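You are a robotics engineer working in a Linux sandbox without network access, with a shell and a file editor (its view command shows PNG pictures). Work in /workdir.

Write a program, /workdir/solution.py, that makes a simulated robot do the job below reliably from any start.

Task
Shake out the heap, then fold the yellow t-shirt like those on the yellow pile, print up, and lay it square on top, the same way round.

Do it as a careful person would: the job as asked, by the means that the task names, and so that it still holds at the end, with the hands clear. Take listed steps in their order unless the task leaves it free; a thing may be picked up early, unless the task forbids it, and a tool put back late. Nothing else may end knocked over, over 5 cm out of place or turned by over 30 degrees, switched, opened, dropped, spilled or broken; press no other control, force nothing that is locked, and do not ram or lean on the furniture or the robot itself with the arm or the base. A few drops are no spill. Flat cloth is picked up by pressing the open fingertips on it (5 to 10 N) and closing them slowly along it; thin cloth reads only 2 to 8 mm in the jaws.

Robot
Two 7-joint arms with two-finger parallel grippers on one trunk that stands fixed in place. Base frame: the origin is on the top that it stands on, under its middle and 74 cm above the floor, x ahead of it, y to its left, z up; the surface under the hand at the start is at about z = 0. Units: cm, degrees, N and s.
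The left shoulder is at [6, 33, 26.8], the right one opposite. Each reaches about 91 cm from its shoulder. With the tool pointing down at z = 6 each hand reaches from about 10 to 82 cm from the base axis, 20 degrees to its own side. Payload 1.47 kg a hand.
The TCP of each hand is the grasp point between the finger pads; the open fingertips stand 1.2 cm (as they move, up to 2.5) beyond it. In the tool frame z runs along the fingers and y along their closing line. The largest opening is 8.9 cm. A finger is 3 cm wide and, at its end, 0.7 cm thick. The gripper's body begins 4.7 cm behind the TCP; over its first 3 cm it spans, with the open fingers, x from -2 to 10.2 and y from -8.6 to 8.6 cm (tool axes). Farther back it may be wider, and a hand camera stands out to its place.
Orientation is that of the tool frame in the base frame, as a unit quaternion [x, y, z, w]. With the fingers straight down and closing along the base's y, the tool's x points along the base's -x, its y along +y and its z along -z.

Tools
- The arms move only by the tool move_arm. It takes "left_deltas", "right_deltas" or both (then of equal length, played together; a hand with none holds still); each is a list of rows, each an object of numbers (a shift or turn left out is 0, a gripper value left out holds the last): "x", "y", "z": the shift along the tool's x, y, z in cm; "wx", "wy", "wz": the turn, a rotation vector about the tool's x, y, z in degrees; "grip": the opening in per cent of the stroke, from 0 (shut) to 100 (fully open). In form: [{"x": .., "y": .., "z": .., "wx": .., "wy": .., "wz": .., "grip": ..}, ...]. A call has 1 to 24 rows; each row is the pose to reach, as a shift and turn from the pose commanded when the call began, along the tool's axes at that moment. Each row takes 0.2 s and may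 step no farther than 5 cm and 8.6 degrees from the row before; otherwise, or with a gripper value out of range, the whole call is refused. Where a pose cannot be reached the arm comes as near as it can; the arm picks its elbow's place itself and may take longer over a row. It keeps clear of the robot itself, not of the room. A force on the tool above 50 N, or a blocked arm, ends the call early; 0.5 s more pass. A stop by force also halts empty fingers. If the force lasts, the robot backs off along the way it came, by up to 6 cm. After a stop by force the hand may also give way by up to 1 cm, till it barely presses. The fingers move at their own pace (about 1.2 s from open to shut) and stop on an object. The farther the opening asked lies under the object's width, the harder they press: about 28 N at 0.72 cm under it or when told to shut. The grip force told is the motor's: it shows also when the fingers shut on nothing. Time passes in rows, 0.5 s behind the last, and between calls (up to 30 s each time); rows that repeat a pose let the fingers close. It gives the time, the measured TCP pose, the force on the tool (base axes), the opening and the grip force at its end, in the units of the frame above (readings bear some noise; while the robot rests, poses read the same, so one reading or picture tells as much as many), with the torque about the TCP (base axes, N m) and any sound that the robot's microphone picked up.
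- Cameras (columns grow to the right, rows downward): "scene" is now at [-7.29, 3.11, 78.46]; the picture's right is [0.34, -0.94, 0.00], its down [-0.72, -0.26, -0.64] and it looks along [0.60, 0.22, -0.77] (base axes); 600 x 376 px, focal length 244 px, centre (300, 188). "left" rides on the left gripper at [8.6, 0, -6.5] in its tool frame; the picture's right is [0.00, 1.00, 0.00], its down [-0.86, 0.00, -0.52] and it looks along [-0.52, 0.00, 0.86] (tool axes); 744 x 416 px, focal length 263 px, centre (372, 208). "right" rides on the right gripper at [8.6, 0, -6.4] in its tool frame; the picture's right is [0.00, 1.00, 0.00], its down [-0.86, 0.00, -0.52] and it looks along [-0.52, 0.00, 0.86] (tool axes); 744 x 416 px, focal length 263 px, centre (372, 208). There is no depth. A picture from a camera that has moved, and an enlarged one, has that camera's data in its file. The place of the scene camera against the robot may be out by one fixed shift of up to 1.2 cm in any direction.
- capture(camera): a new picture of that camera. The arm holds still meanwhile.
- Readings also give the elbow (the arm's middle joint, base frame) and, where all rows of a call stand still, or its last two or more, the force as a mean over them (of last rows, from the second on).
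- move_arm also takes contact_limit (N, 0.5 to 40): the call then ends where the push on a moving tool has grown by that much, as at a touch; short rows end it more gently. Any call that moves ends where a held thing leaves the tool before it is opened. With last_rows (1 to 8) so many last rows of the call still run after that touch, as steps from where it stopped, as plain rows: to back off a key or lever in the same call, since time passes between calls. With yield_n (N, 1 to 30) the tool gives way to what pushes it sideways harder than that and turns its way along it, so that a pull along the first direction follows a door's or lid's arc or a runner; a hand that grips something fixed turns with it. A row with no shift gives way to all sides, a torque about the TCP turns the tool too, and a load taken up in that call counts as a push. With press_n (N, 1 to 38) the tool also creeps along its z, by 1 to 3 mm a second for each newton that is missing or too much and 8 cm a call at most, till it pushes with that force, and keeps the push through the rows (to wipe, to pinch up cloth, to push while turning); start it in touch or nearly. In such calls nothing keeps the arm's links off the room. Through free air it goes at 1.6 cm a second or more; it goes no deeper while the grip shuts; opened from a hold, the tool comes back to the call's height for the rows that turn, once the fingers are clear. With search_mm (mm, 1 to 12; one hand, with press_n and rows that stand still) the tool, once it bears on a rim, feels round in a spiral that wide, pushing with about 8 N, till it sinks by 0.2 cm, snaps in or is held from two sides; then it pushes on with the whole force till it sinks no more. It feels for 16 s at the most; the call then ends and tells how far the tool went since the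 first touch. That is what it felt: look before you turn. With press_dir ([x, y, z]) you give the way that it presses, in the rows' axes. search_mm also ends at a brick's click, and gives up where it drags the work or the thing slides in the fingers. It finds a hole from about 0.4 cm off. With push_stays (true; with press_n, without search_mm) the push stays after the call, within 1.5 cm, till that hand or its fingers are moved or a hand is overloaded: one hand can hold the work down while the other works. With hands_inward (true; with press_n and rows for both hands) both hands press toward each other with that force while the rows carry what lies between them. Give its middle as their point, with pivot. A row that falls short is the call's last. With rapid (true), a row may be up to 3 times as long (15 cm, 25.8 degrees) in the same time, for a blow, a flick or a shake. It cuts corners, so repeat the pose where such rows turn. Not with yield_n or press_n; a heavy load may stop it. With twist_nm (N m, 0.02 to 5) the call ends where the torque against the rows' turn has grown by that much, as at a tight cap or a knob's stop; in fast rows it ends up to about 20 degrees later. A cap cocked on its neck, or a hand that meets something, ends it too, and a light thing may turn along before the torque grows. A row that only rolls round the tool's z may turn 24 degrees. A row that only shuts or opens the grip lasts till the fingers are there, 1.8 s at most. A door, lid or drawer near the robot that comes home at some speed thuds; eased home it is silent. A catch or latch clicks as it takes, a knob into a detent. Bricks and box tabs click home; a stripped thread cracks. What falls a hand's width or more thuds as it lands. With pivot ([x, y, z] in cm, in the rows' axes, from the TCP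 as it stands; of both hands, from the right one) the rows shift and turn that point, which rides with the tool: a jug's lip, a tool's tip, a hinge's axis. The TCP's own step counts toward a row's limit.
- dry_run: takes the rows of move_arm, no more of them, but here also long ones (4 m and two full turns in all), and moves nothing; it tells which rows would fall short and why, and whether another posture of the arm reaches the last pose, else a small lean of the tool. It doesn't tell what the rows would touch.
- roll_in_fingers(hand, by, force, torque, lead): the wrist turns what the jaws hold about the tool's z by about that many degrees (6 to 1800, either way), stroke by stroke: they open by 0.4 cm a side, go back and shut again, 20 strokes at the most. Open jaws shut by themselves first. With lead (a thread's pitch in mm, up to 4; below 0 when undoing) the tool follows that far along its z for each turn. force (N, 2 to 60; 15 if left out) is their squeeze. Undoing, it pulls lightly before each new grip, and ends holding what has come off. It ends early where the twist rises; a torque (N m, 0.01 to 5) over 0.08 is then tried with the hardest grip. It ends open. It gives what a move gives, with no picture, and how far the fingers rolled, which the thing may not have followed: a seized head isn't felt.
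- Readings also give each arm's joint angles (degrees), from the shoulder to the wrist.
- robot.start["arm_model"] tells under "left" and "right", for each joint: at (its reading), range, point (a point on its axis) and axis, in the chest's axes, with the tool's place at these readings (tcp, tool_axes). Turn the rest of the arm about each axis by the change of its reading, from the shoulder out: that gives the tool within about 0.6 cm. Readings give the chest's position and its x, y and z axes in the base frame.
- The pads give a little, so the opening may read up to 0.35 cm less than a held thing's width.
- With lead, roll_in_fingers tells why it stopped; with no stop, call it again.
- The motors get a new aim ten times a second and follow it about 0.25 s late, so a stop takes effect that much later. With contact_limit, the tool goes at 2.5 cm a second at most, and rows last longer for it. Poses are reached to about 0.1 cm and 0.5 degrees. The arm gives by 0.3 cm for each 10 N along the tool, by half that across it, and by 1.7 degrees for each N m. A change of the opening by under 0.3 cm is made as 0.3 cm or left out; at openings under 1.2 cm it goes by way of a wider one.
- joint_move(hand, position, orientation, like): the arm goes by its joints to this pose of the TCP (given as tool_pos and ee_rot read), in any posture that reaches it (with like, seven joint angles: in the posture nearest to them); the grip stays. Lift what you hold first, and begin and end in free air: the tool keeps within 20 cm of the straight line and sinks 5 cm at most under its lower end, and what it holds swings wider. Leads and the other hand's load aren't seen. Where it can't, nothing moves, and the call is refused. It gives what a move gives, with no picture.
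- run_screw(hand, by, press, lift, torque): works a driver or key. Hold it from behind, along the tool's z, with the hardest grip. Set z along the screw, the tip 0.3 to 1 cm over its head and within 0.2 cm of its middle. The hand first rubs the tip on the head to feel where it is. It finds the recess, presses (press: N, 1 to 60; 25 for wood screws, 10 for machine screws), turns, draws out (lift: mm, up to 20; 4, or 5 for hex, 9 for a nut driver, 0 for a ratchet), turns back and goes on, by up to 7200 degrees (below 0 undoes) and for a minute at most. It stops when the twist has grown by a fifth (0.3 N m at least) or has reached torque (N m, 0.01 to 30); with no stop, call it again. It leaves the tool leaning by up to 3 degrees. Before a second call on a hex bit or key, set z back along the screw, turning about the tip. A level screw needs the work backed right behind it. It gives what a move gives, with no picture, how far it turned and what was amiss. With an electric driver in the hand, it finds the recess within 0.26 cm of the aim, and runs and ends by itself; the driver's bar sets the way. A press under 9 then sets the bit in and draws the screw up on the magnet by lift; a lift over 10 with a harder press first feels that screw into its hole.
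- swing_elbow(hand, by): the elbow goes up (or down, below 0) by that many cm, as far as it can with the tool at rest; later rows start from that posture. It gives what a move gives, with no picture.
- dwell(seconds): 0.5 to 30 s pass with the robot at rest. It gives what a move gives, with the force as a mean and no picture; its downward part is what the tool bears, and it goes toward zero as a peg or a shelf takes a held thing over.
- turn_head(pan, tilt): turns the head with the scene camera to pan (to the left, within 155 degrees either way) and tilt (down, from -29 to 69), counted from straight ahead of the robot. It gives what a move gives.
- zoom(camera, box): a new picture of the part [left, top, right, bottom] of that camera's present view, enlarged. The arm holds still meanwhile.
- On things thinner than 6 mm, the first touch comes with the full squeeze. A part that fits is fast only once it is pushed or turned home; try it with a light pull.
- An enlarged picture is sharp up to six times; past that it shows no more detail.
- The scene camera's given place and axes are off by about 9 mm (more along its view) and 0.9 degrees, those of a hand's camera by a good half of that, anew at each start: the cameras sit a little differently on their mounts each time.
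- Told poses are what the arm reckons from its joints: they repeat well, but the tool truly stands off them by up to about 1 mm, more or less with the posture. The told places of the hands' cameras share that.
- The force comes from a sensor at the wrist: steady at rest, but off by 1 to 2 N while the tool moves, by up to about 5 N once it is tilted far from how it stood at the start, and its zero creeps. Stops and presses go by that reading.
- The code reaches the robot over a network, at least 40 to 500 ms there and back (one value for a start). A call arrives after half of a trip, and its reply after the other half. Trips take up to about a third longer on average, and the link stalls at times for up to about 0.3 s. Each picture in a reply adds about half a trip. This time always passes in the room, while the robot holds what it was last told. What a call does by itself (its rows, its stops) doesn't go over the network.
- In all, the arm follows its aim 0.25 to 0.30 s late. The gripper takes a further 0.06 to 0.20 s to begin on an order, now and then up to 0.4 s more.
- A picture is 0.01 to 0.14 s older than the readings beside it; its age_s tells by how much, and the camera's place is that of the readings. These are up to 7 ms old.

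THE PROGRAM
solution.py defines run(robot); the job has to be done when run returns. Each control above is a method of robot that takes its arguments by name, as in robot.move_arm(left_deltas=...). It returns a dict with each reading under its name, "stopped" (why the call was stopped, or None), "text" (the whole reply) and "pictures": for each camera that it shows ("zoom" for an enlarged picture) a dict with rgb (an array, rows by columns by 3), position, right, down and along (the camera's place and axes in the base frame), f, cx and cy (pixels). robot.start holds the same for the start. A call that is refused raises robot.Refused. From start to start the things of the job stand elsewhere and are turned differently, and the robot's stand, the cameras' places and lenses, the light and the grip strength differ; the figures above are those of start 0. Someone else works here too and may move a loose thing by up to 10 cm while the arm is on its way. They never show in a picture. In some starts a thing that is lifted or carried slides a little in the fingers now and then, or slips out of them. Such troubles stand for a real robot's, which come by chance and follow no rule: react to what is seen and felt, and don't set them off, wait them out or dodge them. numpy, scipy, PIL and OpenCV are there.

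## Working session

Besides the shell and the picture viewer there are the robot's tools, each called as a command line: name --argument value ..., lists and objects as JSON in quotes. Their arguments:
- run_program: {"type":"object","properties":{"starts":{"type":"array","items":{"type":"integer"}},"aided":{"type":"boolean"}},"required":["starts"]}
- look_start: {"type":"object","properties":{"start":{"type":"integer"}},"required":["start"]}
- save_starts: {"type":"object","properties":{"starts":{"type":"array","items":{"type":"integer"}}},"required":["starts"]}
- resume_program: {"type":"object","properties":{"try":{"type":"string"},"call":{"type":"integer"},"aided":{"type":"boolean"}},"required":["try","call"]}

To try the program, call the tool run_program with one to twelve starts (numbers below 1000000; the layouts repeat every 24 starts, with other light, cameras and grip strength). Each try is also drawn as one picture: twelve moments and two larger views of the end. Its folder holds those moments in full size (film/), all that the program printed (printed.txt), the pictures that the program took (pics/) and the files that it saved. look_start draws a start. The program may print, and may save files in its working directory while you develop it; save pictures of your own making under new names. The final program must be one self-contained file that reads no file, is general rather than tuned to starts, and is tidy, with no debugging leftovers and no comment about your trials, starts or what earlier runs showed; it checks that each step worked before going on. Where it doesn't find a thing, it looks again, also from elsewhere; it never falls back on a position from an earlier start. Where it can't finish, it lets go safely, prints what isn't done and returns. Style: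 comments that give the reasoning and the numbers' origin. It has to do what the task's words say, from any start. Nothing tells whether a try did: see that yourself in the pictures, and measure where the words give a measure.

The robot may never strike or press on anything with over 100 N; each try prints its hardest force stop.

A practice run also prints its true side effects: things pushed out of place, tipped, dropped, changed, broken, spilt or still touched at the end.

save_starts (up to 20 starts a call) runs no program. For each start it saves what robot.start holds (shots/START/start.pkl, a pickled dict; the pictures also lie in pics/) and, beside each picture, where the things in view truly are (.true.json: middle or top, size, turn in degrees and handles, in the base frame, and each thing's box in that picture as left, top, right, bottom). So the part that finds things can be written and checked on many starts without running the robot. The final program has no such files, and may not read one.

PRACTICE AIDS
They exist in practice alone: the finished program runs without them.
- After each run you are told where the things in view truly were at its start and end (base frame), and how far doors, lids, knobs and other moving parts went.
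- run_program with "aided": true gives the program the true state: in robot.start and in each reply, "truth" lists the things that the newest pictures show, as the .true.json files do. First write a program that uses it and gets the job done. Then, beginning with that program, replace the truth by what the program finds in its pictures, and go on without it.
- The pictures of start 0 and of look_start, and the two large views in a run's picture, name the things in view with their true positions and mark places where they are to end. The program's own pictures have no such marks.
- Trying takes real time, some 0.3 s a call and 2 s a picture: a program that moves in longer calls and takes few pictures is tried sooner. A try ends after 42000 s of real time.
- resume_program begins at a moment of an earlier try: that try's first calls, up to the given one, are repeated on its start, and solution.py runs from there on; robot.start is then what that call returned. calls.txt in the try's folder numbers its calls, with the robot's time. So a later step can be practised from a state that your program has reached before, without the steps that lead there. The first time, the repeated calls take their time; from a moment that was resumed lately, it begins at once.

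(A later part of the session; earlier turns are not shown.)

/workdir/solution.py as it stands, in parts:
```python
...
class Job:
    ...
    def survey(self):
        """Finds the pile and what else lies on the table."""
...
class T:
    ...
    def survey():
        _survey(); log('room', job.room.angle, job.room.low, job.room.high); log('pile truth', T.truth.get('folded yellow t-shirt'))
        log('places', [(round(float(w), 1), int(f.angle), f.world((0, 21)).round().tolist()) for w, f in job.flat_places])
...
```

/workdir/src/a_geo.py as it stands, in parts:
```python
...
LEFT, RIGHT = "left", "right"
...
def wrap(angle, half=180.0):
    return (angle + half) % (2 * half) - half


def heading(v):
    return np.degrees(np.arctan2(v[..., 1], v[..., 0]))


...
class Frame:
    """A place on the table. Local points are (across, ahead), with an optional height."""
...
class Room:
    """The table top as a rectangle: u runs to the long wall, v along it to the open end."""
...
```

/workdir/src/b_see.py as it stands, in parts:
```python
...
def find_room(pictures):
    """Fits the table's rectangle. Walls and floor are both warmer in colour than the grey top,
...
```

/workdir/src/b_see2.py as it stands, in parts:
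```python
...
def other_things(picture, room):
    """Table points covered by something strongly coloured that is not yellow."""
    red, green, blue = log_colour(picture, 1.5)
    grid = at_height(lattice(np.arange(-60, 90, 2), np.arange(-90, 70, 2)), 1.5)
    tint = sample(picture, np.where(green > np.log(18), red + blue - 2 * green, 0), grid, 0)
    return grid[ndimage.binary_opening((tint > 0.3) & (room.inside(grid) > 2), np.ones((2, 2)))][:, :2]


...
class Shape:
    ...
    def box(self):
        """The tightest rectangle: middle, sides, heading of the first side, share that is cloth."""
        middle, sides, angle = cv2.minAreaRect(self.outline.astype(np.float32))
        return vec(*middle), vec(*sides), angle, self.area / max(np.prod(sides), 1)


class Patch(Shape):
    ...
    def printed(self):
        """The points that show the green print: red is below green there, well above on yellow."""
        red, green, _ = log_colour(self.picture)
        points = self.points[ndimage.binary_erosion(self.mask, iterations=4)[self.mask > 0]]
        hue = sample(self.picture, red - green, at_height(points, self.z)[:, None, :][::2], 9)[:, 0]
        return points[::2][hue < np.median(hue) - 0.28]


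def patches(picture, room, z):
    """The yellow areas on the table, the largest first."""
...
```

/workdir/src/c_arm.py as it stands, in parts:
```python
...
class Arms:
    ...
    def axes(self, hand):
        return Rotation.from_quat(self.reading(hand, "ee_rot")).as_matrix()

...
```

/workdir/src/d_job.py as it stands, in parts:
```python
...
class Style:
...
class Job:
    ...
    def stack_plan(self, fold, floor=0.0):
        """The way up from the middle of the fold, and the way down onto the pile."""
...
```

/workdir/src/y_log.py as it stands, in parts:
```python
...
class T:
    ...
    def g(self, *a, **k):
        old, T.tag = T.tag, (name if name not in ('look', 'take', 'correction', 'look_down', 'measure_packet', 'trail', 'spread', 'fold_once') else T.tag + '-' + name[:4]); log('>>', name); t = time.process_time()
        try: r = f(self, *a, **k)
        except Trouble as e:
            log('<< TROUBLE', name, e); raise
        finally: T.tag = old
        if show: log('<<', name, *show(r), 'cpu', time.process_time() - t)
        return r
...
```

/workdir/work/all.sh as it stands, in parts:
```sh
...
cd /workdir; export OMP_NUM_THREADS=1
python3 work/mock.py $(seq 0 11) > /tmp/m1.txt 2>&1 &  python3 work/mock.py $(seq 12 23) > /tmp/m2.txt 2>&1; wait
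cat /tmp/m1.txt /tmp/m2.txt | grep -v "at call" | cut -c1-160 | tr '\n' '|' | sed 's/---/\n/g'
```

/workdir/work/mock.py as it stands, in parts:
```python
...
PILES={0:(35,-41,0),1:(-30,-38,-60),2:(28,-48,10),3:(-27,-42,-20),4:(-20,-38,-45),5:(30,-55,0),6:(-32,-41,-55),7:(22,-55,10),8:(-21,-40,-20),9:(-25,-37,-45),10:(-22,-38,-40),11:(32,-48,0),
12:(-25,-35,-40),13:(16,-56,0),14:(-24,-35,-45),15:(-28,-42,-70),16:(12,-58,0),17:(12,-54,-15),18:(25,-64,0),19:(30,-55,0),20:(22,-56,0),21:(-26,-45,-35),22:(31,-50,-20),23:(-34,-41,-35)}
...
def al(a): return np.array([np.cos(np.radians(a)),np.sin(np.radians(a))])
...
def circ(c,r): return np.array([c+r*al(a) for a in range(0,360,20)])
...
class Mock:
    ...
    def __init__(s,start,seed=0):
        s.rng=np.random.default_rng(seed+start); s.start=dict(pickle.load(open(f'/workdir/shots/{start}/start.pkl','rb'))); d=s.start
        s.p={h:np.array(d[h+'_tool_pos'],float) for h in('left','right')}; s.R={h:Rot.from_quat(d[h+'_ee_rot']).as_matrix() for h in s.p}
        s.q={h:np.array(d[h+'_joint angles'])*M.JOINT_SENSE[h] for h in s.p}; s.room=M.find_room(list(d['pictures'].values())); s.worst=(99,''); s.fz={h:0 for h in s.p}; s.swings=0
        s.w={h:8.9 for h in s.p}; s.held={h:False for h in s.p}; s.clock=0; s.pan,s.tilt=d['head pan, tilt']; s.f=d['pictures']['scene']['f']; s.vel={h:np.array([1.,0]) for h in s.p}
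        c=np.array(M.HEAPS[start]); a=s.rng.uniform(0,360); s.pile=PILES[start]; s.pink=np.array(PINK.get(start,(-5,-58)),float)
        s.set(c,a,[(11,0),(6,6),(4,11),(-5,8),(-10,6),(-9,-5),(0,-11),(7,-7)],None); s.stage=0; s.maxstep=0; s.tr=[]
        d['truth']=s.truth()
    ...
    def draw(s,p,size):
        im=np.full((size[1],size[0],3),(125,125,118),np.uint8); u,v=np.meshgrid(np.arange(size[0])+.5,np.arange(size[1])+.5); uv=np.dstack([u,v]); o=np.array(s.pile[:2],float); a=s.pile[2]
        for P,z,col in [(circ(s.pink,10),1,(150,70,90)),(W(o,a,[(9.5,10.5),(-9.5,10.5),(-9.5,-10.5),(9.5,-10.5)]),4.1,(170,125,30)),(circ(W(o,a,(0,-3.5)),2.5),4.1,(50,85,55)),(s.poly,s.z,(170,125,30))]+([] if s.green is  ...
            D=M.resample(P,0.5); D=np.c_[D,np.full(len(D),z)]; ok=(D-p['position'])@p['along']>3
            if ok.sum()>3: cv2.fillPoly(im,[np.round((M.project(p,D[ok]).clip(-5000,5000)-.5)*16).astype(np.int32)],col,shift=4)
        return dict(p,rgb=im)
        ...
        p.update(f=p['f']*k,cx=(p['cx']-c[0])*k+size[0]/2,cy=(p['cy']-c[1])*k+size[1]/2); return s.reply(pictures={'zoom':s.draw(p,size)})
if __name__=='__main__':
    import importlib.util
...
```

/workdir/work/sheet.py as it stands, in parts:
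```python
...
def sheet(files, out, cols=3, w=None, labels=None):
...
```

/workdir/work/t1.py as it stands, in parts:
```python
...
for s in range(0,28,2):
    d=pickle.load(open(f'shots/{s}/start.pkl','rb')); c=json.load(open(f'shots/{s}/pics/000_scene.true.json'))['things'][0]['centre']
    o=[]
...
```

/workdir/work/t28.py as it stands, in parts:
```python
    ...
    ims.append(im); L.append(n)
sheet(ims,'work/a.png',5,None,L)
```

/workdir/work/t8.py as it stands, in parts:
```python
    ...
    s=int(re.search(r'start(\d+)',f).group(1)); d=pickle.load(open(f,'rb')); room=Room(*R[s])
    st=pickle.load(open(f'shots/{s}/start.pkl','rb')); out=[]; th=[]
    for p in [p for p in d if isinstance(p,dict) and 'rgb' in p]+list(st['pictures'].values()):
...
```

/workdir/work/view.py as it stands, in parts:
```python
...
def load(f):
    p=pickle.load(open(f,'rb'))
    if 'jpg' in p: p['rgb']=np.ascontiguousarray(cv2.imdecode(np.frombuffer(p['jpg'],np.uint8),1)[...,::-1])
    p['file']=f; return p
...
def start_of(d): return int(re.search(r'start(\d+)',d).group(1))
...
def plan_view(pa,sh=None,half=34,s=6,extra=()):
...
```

```bash
cd /workdir && grep -v "pic\|realign" /tmp/mock/10/log.txt | sed 's/ F \[[^]]*\]//g; s/{.rapid.: True}//' | grep -A45 ">> fold_across" | cut -c1-330; grep "^places\|^room" /tmp/mock/10/log.txt
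```

```text
>> fold_across
>> fold_once
   need 0.2
>> take
[125 t=182.9 r=19] move  L 23 [34.6, 10.2, 12.0, -27.3, -8.9, 4.5] w 2.7 el 0 c 7.8 j [14, -4, 23, 138, 4, 55, 8] R 23 [44.8, 0.9, 12.0, -42.4, -7.3, 6.8] w 2.7 el 1 c 4.9 j [49, 18, -12, 114, 17, 52, 69] 
[128 t=184.6 r=19] move  L 4 [34.6, 10.1, 3.6, -27.4, -8.9, 4.7] w 4.0 el 1 c 7.8 j [15, 9, 23, 142, -3, 40, 13] R 4 [44.7, 0.8, 3.6, -42.4, -7.5, 6.7] w 4.0 el 2 c 7.0 j [48, 26, -10, 116, 22, 42, 64] 
[129 t=187.0 r=19] move {'press_n': 7} L 3 [34.6, 10.1, 2.7, -27.4, -8.9, 4.7] w 4.0 el 2 c 4.3 j [15, 9, 23, 142, -3, 40, 13] R 3 [44.7, 0.8, 2.7, -42.4, -7.5, 6.7] w 4.0 el 2 c 4.2 j [48, 26, -10, 116, 22, 42, 64] 
[130 t=190.0 r=19] move {'press_n': 7} L 6 [33.1, 8.7, 2.6, -27.4, -8.9, 4.7] w 0.4 el 2 c 7.7 j [16, 11, 24, 142, -3, 38, 16] R 6 [43.5, -0.8, 2.6, -42.4, -7.5, 6.7] w 0.4 el 1 c 7.2 j [48, 25, -10, 121, 23, 39, 62] 
[131 t=192.2 r=19] move  L 8 [17.4, -8.3, 23.7, -27.4, -8.8, 4.6] w 0.4 el 1 c 2.5 j [30, -3, 40, 117, 9, 73, 39] R 8 [28.0, -17.9, 23.7, -42.4, -7.3, 6.8] w 0.4 el 5 c 7.1 j [42, -41, -13, 149, 1, 73, 74] 
[132 t=195.0 r=19] move  L 11 [33.7, 9.4, 4.4, -27.3, -8.9, 4.5] w 0.4 el 1 c 7.8 j [15, 8, 24, 142, -1, 41, 13] R 11 [44.2, -0.1, 4.4, -42.4, -7.4, 6.7] w 0.4 el 2 c 6.4 j [48, 24, -11, 118, 22, 42, 64] 
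[133 t=197.0 r=19] move  L 7 [33.7, 9.4, 13.4, -27.3, -8.9, 4.5] w 2.7 el 1 c 7.7 j [15, -6, 24, 138, 5, 57, 8] R 7 [44.2, -0.1, 13.4, -42.4, -7.4, 6.7] w 2.7 el 1 c 4.6 j [50, 14, -14, 115, 16, 54, 69] 
>> thread_plan
<< thread_plan 3.0 [[33.7, 9.4, 13.4, -27.3, -8.9, 4.5], [27.4, 20.5, 18.8, -21.6, -7.7, 4.3], [29.2, 23.9, 22.2, -18.0, -6.4, 2.9], [29.6, 28.1, 27.3, -6.9, -2.3, 3.2], [29.0, 33.0, 32.0, 0.0, 0.0, 0.0]] cpu 0.3
[134 t=198.4 r=20] move  L 4 [29.0, 33.0, 32.0, 0.0, 0.0, 0.0] w 2.7 el 0 c 7.9 j [0, -50, 0, 141, 0, 89, 0] 
>> thread_plan
<< thread_plan 3.0 [[44.2, -0.1, 13.4, -42.4, -7.4, 6.7], [40.3, -7.3, 18.0, -29.3, -5.5, 5.0], [36.4, -14.6, 22.7, -16.2, -3.7, 3.3], [32.5, -21.8, 27.3, -3.1, -1.8, 1.7], [28.7, -29.0, 32.0, 10.0, 0.0, 0.0]] cpu 0.2
[135 t=200.0 r=20] move  R 5 [28.6, -29.0, 32.0, 10.0, -0.0, 0.0] w 2.7 el 13 c 3.2 j [43, -54, -19, 141, -16, 92, 21] 
>> measure_packet
>> look_down
[136 t=201.4 r=20] move  R 4 [36.4, 1.1, 32.2, 40.0, -0.0, 0.0] w 2.7 el 0 c 7.8 j [64, -5, -15, 106, -1, 78, 9] 
<< measure_packet [32.1, -2.6] -133.0 18.7 22.2 1.0 print [-0.0, -3.5] cpu 0.1
>> stack
   need -4.9
<< TROUBLE stack there is no room for the arms there
>> recover
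[138 t=203.3 r=20] join {'like': [10, -50, 0, 141, 0, 89, 0]} R 0 [28.6, -29.0, 32.0, 10.0, 0.0, 0.0] w 2.7 el 0 c 4.9 j [10, -50, 0, 141, 0, 89, 0] 
>> look
>> shake_out
>> look_down
[141 t=204.8 r=20] move  R 4 [36.1, 0.2, 27.8, 40.0, 0.0, 0.0] w 2.7 el 1 c 7.9 j [23, -6, 24, 115, 3, 71, 6] 
>> trail
>> take
[143 t=206.2 r=21] move  R 3 [19.2, -4.4, 12.0, 89.0, 0.0, 0.0] w 2.7 el 5 c 7.1 j [40, -23, 26, 157, 14, 45, -35] 
[145 t=207.7 r=21] move  R 4 [19.7, -4.4, 3.3, 89.0, 0.0, 0.0] w 4.0 el 1 c 5.9 j [35, -4, 30, 160, 5, 23, -28] 
[146 t=210.1 r=21] move {'press_n': 7} R 3 [19.7, -4.4, 2.7, 89.0, 0.0, 0.0] w 4.0 el 1 c 5.6 j [35, -4, 30, 160, 5, 23, -28] 
[147 t=213.1 r=21] move {'press_n': 7} R 6 [19.7, -4.4, 2.6, 89.0, 0.0, 0.0] w 0.4 el 0 c 5.9 j [34, -2, 31, 160, 3, 22, -27] 
[148 t=215.1 r=21] move  R 7 [37.2, 6.5, 66.0, 75.5, 24.8, 31.4] w 0.4 el 0 c 3.6 j [27, -6, 21, 66, 4, 79, -26] 
[149 t=217.3 r=21] move  R 8 [37.2, 6.4, 66.0, 75.4, 24.8, 31.3] w 0.4 el 0 c 3.6 j [26, -6, 22, 66, 4, 79, -26] 
[150 t=218.5 r=21] move  R 3 [40.0, 22.2, 57.0, 82.2, 23.6, 38.4] w 0.4 el 1 c 4.4 j [34, 10, 30, 70, -8, 56, -20] 
[151 t=222.3 r=21] move  R 16 [31.0, -29.0, 12.0, 32.9, 0.0, -0.0] w 0.4 el 1 c 3.4 j [4, -36, 5, 168, 4, 49, -27] 
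>> look
[154 t=224.5 r=21] move  R 7 [31.0, -29.0, 21.0, 32.9, 0.0, -0.0] w 4.0 el 1 c 4.1 j [4, -45, 4, 157, 3, 68, -27] 
[155 t=225.5 r=21] move  R 2 [28.7, -29.0, 32.0, 10.0, 0.0, -0.0] w 4.0 el 4 c 4.9 j [-2, -50, 8, 141, 6, 89, -8] 
>> trail
>> take
[156 t=227.9 r=21] move  L 9 [33.6, 10.2, 12.0, -179.0, 0.0, 0.0] w 2.7 el 1 c 7.9 j [56, -12, -16, 149, -5, 43, -136] 
room -45.0 [-27.0, -69.0] [53.0, 51.0]
places [(-31.1, -180, [10.0, 2.0]), (-26.3, -165, [33.0, 3.0]), (-26.1, -150, [34.0, 4.0]), (-24.8, -135, [40.0, 1.0]), (-28.2, -120, [31.0, 7.0]), (-22.8, -105, [36.0, 0.0]), (-22.1, -90, [34.0, 2.0]), (-20.0, -75, [29.0, 0.0]), (-23.8, -60, [30.0, 5.0]), (-22.8, -45, [29.0, 4.0]), (-27.6, -30, [28.0, 9.0]), (-27.2, -15, [30.0, 5.0]), (-27.7, 0, [28.0, -2.0]), (-23.6, 15, [33.0, 5.0]), (-20.3, 30, [37.0, -1.0]), (-19.7, 45, [37.0, -1.0]), (-20.1, 60, [34.0, 3.0]), (-22.9, 75, [30.0, 8.0]), (-27.0, 90, [28.0, 8.0]), (-25.8, 105, [29.0, 3.0]), (-26.4, 120, [33.0, 4.0]), (-25.9, 135, [31.0, -1.0]), (-26.5, 150, [32.0, 2.0]), (-31.9, 165, [11.0, -1.0])]
```

```bash
cd /workdir && cat > /tmp/t.py <<'EOF'
import glob,json,re,pickle,numpy as np
P={};K={}
for s in range(28):
    for f in glob.glob(f'shots/{s}/**/*.true.json',recursive=True):
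        j=json.load(open(f)); j=j if isinstance(j,list) else j.get('things',j)
        for t in j:
            if t['name'].startswith('folded') and t.get('centre',[0,0,0])[2]>2: P[s%24]=(*t['centre'][:2],(t['yaw']+90+180)%360-180)
            if t['name'].startswith('pink'): K[s%24]=tuple(t['centre'][:2])
for f in glob.glob('runs/01[014]_start*/p*survey*.pkl'):
    s=int(re.search(r'start(\d+)',f).group(1))%24; by=pickle.load(open(f,'rb'))['truth']
    for t in by.get('folded yellow t-shirt',[]):
        if t['centre'][2]>2: P[s]=(*t['centre'][:2],(t['yaw']+90+180)%360-180)
    for t in by.get('pink cloth',[]): K[s]=tuple(t['centre'][:2])
print(dict(sorted(P.items()))); print(dict(sorted(K.items()))); print([s for s in range(24) if s not in P])
EOF
python3 /tmp/t.py; ls runs | tr '\n' ' '
```

```text
{0: (34.1, -38.3, 1.0), 1: (-31.4, -39.1, -59.0), 3: (-26.8, -44.1, -26.0), 4: (-18.6, -39.1, -44.0), 5: (32.6, -60.4, 16.0), 8: (-19.8, -39.2, -30.0), 12: (-23.5, -36.6, -37.0), 13: (19.0, -55.4, -10.0), 15: (-27.7, -41.2, -76.0), 17: (14.4, -61.2, -14.0), 18: (26.1, -59.9, 3.0), 22: (32.2, -58.7, -24.0)}
{0: (59.7, -46.2), 4: (-4.6, -60.7), 5: (59.7, -56.2), 13: (44.7, -51.2), 17: (49.7, -56.2), 22: (59.7, -56.2)}
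[2, 6, 7, 9, 10, 11, 14, 16, 19, 20, 21, 23]
002_start1 004_start0 004_start1 004_start12 005_start10 005_start11 005_start13 005_start2 005_start3 005_start4 005_start5 005_start6 005_start7 005_start8 005_start9 006_start14 006_start15 006_start16 006_start17 006_start18 006_start19 006_start20 006_start21 006_start22 006_start23 007_start0 008_start19 008_start22 008_start5 009_start0 009_start11 009_start17 009_start18 009_start19 009_start2 009_start20 009_start22 009_start5 009_start7 010_start0 010_start1 010_start12 010_start13 010_start15 010_start17 010_start18 010_start22 010_start3 010_start4 010_start5 010_start8 011_start0 011_start1 011_start12 011_start13 011_start15 011_start17 011_start18 011_start22 011_start3 011_start4 011_start5 011_start8 012_start0 013_start5 014_start0 014_start1 014_start12 014_start13 014_start15 014_start17 014_start18 014_start22 014_start3 014_start4 014_start5 014_start8 
```

```bash
cd /workdir && ls runs/005_start10 runs/006_start14 shots/10 shots/10/pics; grep -h -i "folded\|pink" runs/005_start10/printed.txt runs/006_start14/printed.txt | head -5 | cut -c1-400; head -c 600 shots/2/pics/*scene.true.json
```

```text
runs/005_start10:
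calls.txt
film
film.png
pics
printed.txt
solution.py
survey.pkl

runs/006_start14:
calls.txt
film
film.png
pics
printed.txt
solution.py
survey.pkl

shots/10:
pics
start.pkl

shots/10/pics:
000_left.json
000_left.png
000_left.true.json
000_right.json
000_right.png
000_right.true.json
000_scene.json
000_scene.png
000_scene.true.json
{"time_s": 0.0, "things": [{"name": "yellow t-shirt", "centre": [51.6, 27.2, 2.2], "corners": [[50.3, 40.0, 0.6], [40.6, 29.3, 1.5], [48.7, 18.1, 1.6], [62.7, 26.5, 1.1]], "top_z": 6.5, "own_corners": [[46.1, 26.7, 0.3], [52.2, 27.6, 0.2], [52.6, 20.2, 0.1], [51.4, 39.5, 0.2]], "lies_open": 0.22, "neck": [57.1, 28.9, 0.2], "box": [272, 169, 335, 215]}]}
```

```bash
cd /workdir && cat > /tmp/t.py <<'EOF'
exec(open('/workdir/work/view.py').read())
P={};K={}
for f in glob.glob('runs/00[456]_start*/survey.pkl'):
    s=start_of(f); d=pickle.load(open(f,'rb'))
    if s==10: print(type(d), [ (type(x), list(x)[:10] if isinstance(x,dict) else None) for x in (d if isinstance(d,list) else d.values())][:3])
EOF
python3 /tmp/t.py; cat runs/005_start10/printed.txt | head -20 | cut -c1-300; cat runs/005_start10/solution.py | tail -25
```

```text
<class 'list'> [(<class 'dict'>, ['position', 'right', 'down', 'along', 'f', 'cx', 'cy', 'age_s', 'rgb']), (<class 'dict'>, ['position', 'right', 'down', 'along', 'f', 'cx', 'cy', 'age_s', 'rgb']), (<class 'dict'>, ['position', 'right', 'down', 'along', 'f', 'cx', 'cy', 'age_s', 'rgb'])]
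import numpy as np, pickle, time, cv2
def run(robot):
    out=[robot.start['pictures']['scene']]
    for pan,tilt in [(-50,62),(-115,62)]:
        r=robot.turn_head(pan=pan,tilt=tilt)
        r=robot.capture(camera='scene')
        out.append(r['pictures']['scene'])
    pickle.dump(out,open('survey.pkl','wb'))
```

```bash
cd /workdir && cat > /tmp/t.py <<'EOF'
exec(open('/workdir/work/view.py').read())
ims=[];L=[];P={};K={}
for f in sorted(glob.glob('runs/00[456]_start*/survey.pkl'),key=start_of):
    s=start_of(f); D=pickle.load(open(f,'rb')); st=pickle.load(open(f'shots/{s}/start.pkl','rb'))
    for p in D:
        for k in ('position','right','down','along'): p[k]=np.array(p[k])
    room=find_room(list(st['pictures'].values())+D[1:]); heap=np.array([t for t in json.load(open(f'shots/{s}/pics/000_scene.true.json'))['things'] if t['name']=='yellow t-shirt'][0]['centre'][:2]) if 0 else None
    best=None
    for p in D[1:]:
        for pa in patches(p,room,4.1):
            if pa.centre[1]<-25 and (best is None or pa.area>best.area): best=pa
    T=np.concatenate([other_things(p,room) for p in D]); K[s]=tuple(np.median(T,0).round(0).tolist()) if len(T) else None
    if best is not None:
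        m,sd,a,fl=best.box(); g=best.printed()
        q=int(np.round((heading(m-g.mean(0))-a)/90)) if len(g) else 0
        P[s]=(round(m[0],1),round(m[1],1),round(wrap(a+90*q))); print(s,P[s],sd.round(),round(fl,2),len(g),K[s])
        ims.append(plan_view(best,None,25,5)); L.append(s)
sheet(ims,'work/a.png',8,None,L)
EOF
sed -i 's/^exec/import json\nexec/' /tmp/t.py; python3 /tmp/t.py
```

```text
0 (np.float64(34.1), np.float64(-39.1), 0) [22. 18.] 0.94 107 (63.0, -48.0)
1 (np.float64(-30.3), np.float64(-36.9), -57) [17. 21.] 0.94 111 (-4.0, -62.0)
2 (np.float64(35.2), np.float64(-43.9), 42) [ 7. 16.] 0.69 0 (62.0, -46.0)
3 (np.float64(-26.0), np.float64(-43.6), -24) [18. 21.] 0.94 114 (-4.0, -62.0)
4 (np.float64(-20.5), np.float64(-39.2), -43) [18. 22.] 0.94 119 (-6.0, -64.0)
5 (np.float64(25.4), np.float64(-66.1), 46) [ 8. 20.] 0.63 0 (62.0, -58.0)
6 (np.float64(-30.3), np.float64(-41.2), -58) [18. 21.] 0.94 114 (-6.0, -64.0)
7 (np.float64(29.2), np.float64(-49.6), 42) [ 6. 12.] 0.7 0 (58.0, -54.0)
8 (np.float64(-20.0), np.float64(-40.3), -29) [18. 22.] 0.94 114 (2.0, -58.0)
9 (np.float64(-24.0), np.float64(-37.3), -49) [18. 22.] 0.94 118 (0.0, -61.0)
10 (np.float64(-20.7), np.float64(-38.9), -47) [18. 21.] 0.94 121 (-6.0, -60.0)
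11 (np.float64(37.0), np.float64(-44.7), 35) [11. 19.] 0.64 0 (62.0, -44.0)
12 (np.float64(-25.8), np.float64(-36.5), -35) [18. 22.] 0.92 121 (2.0, -56.0)
13 (np.float64(16.4), np.float64(-56.7), -25) [13. 23.] 0.67 49 (46.0, -52.0)
14 (np.float64(-24.3), np.float64(-34.5), -46) [18. 21.] 0.94 122 (2.0, -56.0)
15 (np.float64(-28.1), np.float64(-41.8), -75) [18. 22.] 0.93 108 (-4.0, -66.0)
16 (np.float64(11.4), np.float64(-56.7), -5) [18. 22.] 0.75 106 (48.0, -52.0)
17 (np.float64(12.7), np.float64(-60.1), -16) [18. 22.] 0.8 93 (52.0, -56.0)
18 (np.float64(24.5), np.float64(-66.0), -13) [14. 24.] 0.68 103 (58.0, -57.0)
19 (np.float64(25.9), np.float64(-66.8), 44) [ 7. 18.] 0.63 0 (64.0, -56.0)
20 (np.float64(20.2), np.float64(-60.8), -38) [ 9. 23.] 0.6 1 (58.0, -50.0)
21 (np.float64(-26.8), np.float64(-44.2), -46) [18. 22.] 0.94 114 (-4.0, -62.0)
22 (np.float64(35.8), np.float64(-49.1), 50) [ 7. 18.] 0.67 0 (60.0, -52.0)
23 (np.float64(-31.8), np.float64(-40.0), -30) [18. 22.] 0.93 122 (-6.0, -64.0)
```

View /workdir/work/a.png

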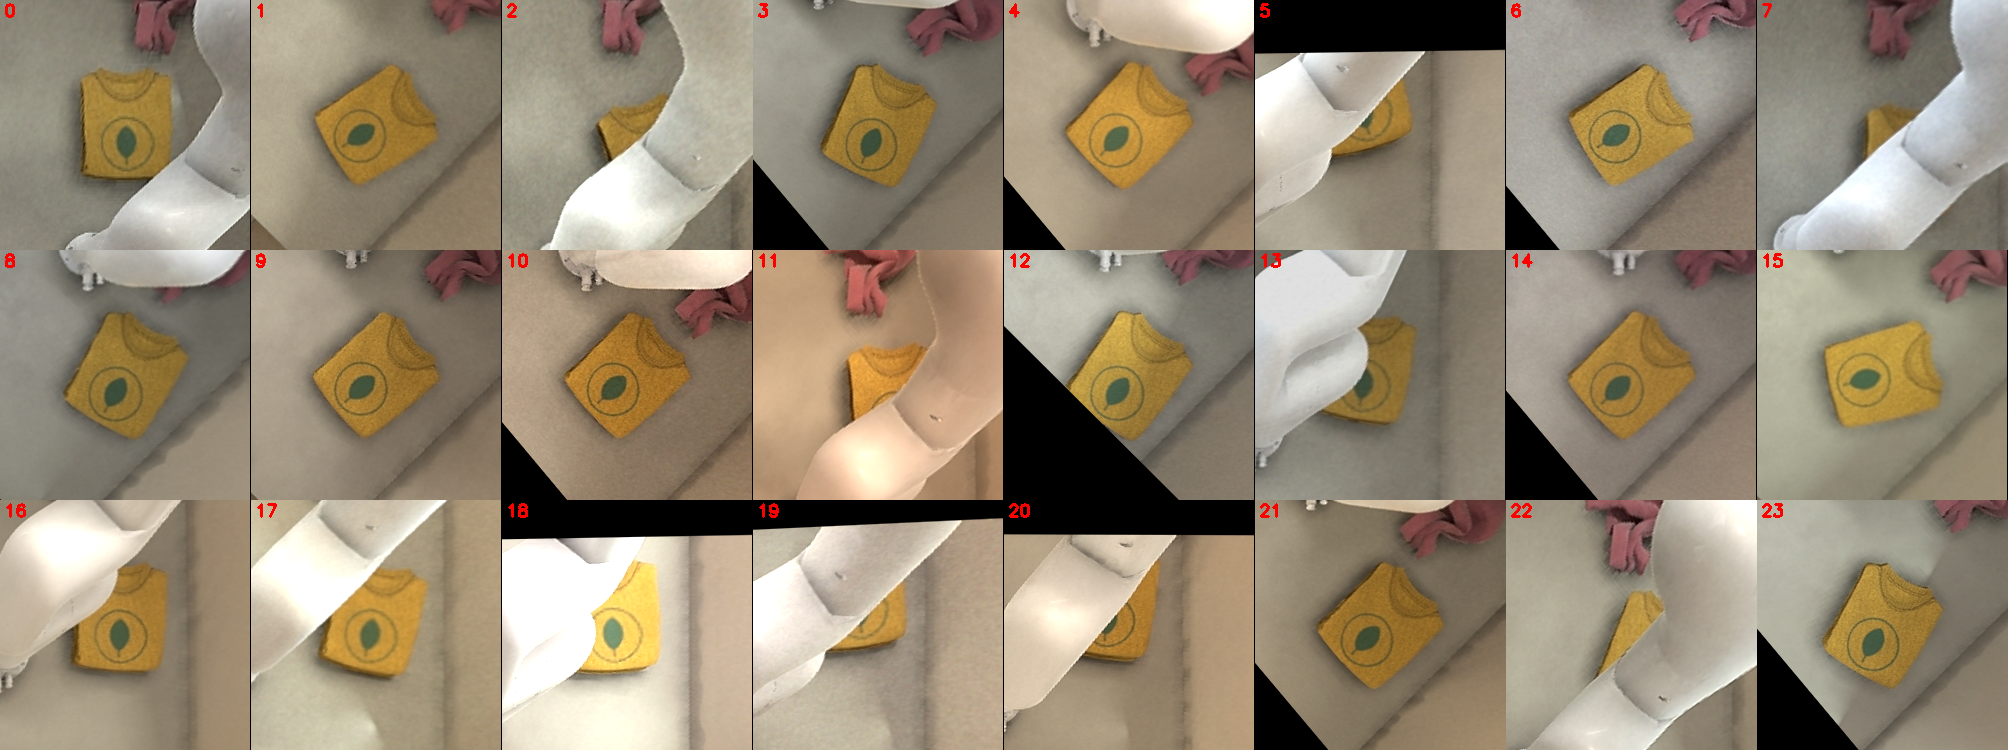

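```bash
cd /workdir && python3 - <<'EOF'
s=open('work/mock.py').read()
s=s.replace("PINK={","PILES.update({6:(-30.3,-41.2,-58),9:(-24,-37.3,-49),10:(-20.7,-38.9,-47),14:(-24.3,-34.5,-46),21:(-26.8,-44.2,-46),23:(-31.8,-40,-30),16:(11.4,-56.7,-5),2:(30,-48,10),7:(22,-55,0),11:(32,-48,5),19:(30,-60,10),20:(24,-58,0)})\nPINK={")
s=s.replace("(-5,-58)","(-2,-62)").replace("circ(s.pink,10)","circ(s.pink,8)")
open('work/mock.py','w').write(s)
EOF
cat > work/t30.py <<'EOF'
exec(open('/workdir/work/view.py').read()); exec(open('/workdir/src/d_job.py').read())
src=open('/workdir/work/mock.py').read(); exec(src[src.index('PILES={'):src.index('def al(')])
if not os.path.exists('work/rooms24.pkl'):
    R={}
    for s in range(24):
        m=find_room(list(pickle.load(open(f'shots/{s}/start.pkl','rb'))['pictures'].values())); R[s]=(m.angle,m.low,m.high)
    pickle.dump(R,open('work/rooms24.pkl','wb'))
R=pickle.load(open('work/rooms24.pkl','rb'))
def job_of(s):
    j=Job.__new__(Job); j.room=Room(*R[s]); j.pile=Frame(PILES[s][:2],PILES[s][2]); j.pile_hand=RIGHT; return j
if __name__=='__main__' and len(sys.argv)==1:
  for s in range(24):
    j=job_of(s); out=[]
    for oh,roll in ((0,0),(2,0),(5,0),(2,30)):
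        Style.overhang,Style.roll=oh,roll
        w,r,up,down=j.stack_plan(Frame((35,-5),0)); l=down[-1,4:]@j.pile.axes.T
        out.append(f'{r:5.1f} turn{wrap(down[0,3]-j.pile.angle):5.0f} lean {l[0]:3.0f} {l[1]:3.0f}')
    print(f'{s:2d}',' | '.join(out))
EOF
python3 work/t30.py
```

```text
 0   4.8 turn   90 lean  -0 -20 |   4.8 turn   90 lean  -0 -20 |   4.8 turn   90 lean  -0 -20 |   4.8 turn   90 lean  -0 -20
 1   3.8 turn   90 lean   0   0 |   3.2 turn   90 lean   0   0 |   2.4 turn   90 lean   0   0 |   3.2 turn   90 lean   0  30
 2   3.2 turn   90 lean -10  -0 |   3.2 turn   90 lean -10  -0 |   3.2 turn   90 lean -10  -0 |   1.6 turn   90 lean -12  22
 3   1.3 turn  -90 lean -20 -10 |  -0.3 turn  -90 lean -20   0 |  -2.7 turn   90 lean -20   0 |  -0.3 turn   90 lean -20  10
 4  -1.4 turn   90 lean -20   0 |  -2.5 turn   90 lean -20   0 |  -4.0 turn  -90 lean -20   0 |  -2.5 turn   90 lean -20  30
 5   3.4 turn   90 lean   0   0 |   3.5 turn   90 lean   0   0 |   3.5 turn   90 lean   0   0 |   3.6 turn  -90 lean   0  30
 6   3.5 turn   90 lean   0   0 |   3.5 turn   90 lean   0   0 |   3.5 turn   90 lean   0   0 |   3.5 turn   90 lean  -0  30
 7   3.8 turn   90 lean -10  -0 |   3.8 turn   90 lean -10  -0 |   3.8 turn   90 lean -10  -0 |   2.9 turn  -90 lean -10  30
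 8  -2.4 turn  -90 lean -20  -0 |  -3.7 turn   90 lean -20  -0 |  -4.8 turn  -90 lean -10  -0 |  -3.7 turn   90 lean -20  20
 9   2.8 turn  -90 lean -20   0 |   2.5 turn  -90 lean -20   0 |   0.9 turn  -90 lean -20   0 |   2.5 turn  -90 lean -20  30
10  -1.1 turn   90 lean -20  -0 |  -2.2 turn   90 lean -20  -0 |  -3.9 turn   90 lean -20  -0 |  -2.2 turn   90 lean -20  30
11   3.4 turn   90 lean   0 -10 |   3.4 turn   90 lean   0 -10 |   3.4 turn   90 lean   0 -10 |   1.6 turn   90 lean -15  16
12   1.0 turn   90 lean -20 -20 |  -0.3 turn   90 lean -20   0 |  -2.3 turn   90 lean -20   0 |  -0.3 turn   90 lean -20   0
13  -1.9 turn  -70 lean  -0 -20 |  -1.9 turn  -70 lean  -0 -20 |  -1.9 turn  -70 lean  -0 -20 |  -1.9 turn  -70 lean  -9  26
14   0.9 turn  -90 lean -10   0 |   2.5 turn   90 lean -20   0 |   1.0 turn   90 lean -20   0 |   2.5 turn   90 lean -20  30
15   2.0 turn  -90 lean   0   0 |   1.0 turn  -90 lean   0   0 |   1.4 turn -110 lean   0   0 |   1.0 turn  -90 lean   0  30
16  -0.7 turn -110 lean -10   0 |  -0.7 turn -110 lean -10   0 |  -0.7 turn -110 lean -10   0 |  -0.7 turn -110 lean  -0  30
17   2.9 turn  -90 lean   0   0 |   3.0 turn   90 lean   0   0 |   3.0 turn   90 lean   0   0 |   2.3 turn  -90 lean  -0  30
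18   5.1 turn   90 lean   0   0 |   5.1 turn   90 lean   0   0 |   5.1 turn   90 lean   0   0 |   3.8 turn  -90 lean   0  30
19   5.1 turn   90 lean   0   0 |   5.1 turn   90 lean   0   0 |   5.2 turn   90 lean   0   0 |   5.6 turn  -90 lean   0  30
20   3.3 turn   90 lean   0   0 |   3.3 turn   90 lean   0   0 |   3.3 turn   90 lean   0   0 |   2.6 turn  -90 lean -10  30
21   3.4 turn  -90 lean -10   0 |   2.5 turn  -90 lean -10   0 |   3.4 turn  -90 lean -20   0 |   2.5 turn   90 lean -10  30
22   4.6 turn   90 lean   0   0 |   4.6 turn   90 lean   0   0 |   3.8 turn   90 lean   0   0 |   2.6 turn   90 lean -14  21
23   2.9 turn  -90 lean   0   0 |   3.1 turn   90 lean -10  -0 |   1.3 turn   90 lean -10  10 |   3.1 turn   90 lean -10  30
```

```bash
cd /workdir && ls && wc -l src/*.py && cat work/build.sh
```

```text
__pycache__
old
pics
runs
shots
solution.py
src
start0
work
   278 src/a_geo.py
    65 src/b_see.py
   292 src/b_see2.py
   332 src/c_arm.py
   602 src/d_job.py
    73 src/y_log.py
    93 src/z10.py
    64 src/z11.py
    79 src/z14.py
    72 src/z15.py
  1950 total
#!/bin/bash
# usage: build.sh [extra files...]
cd /workdir; cat src/a_geo.py src/b_see.py src/b_see2.py src/c_arm.py src/d_job.py "$@" > solution.py; python3 -m py_compile solution.py
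```

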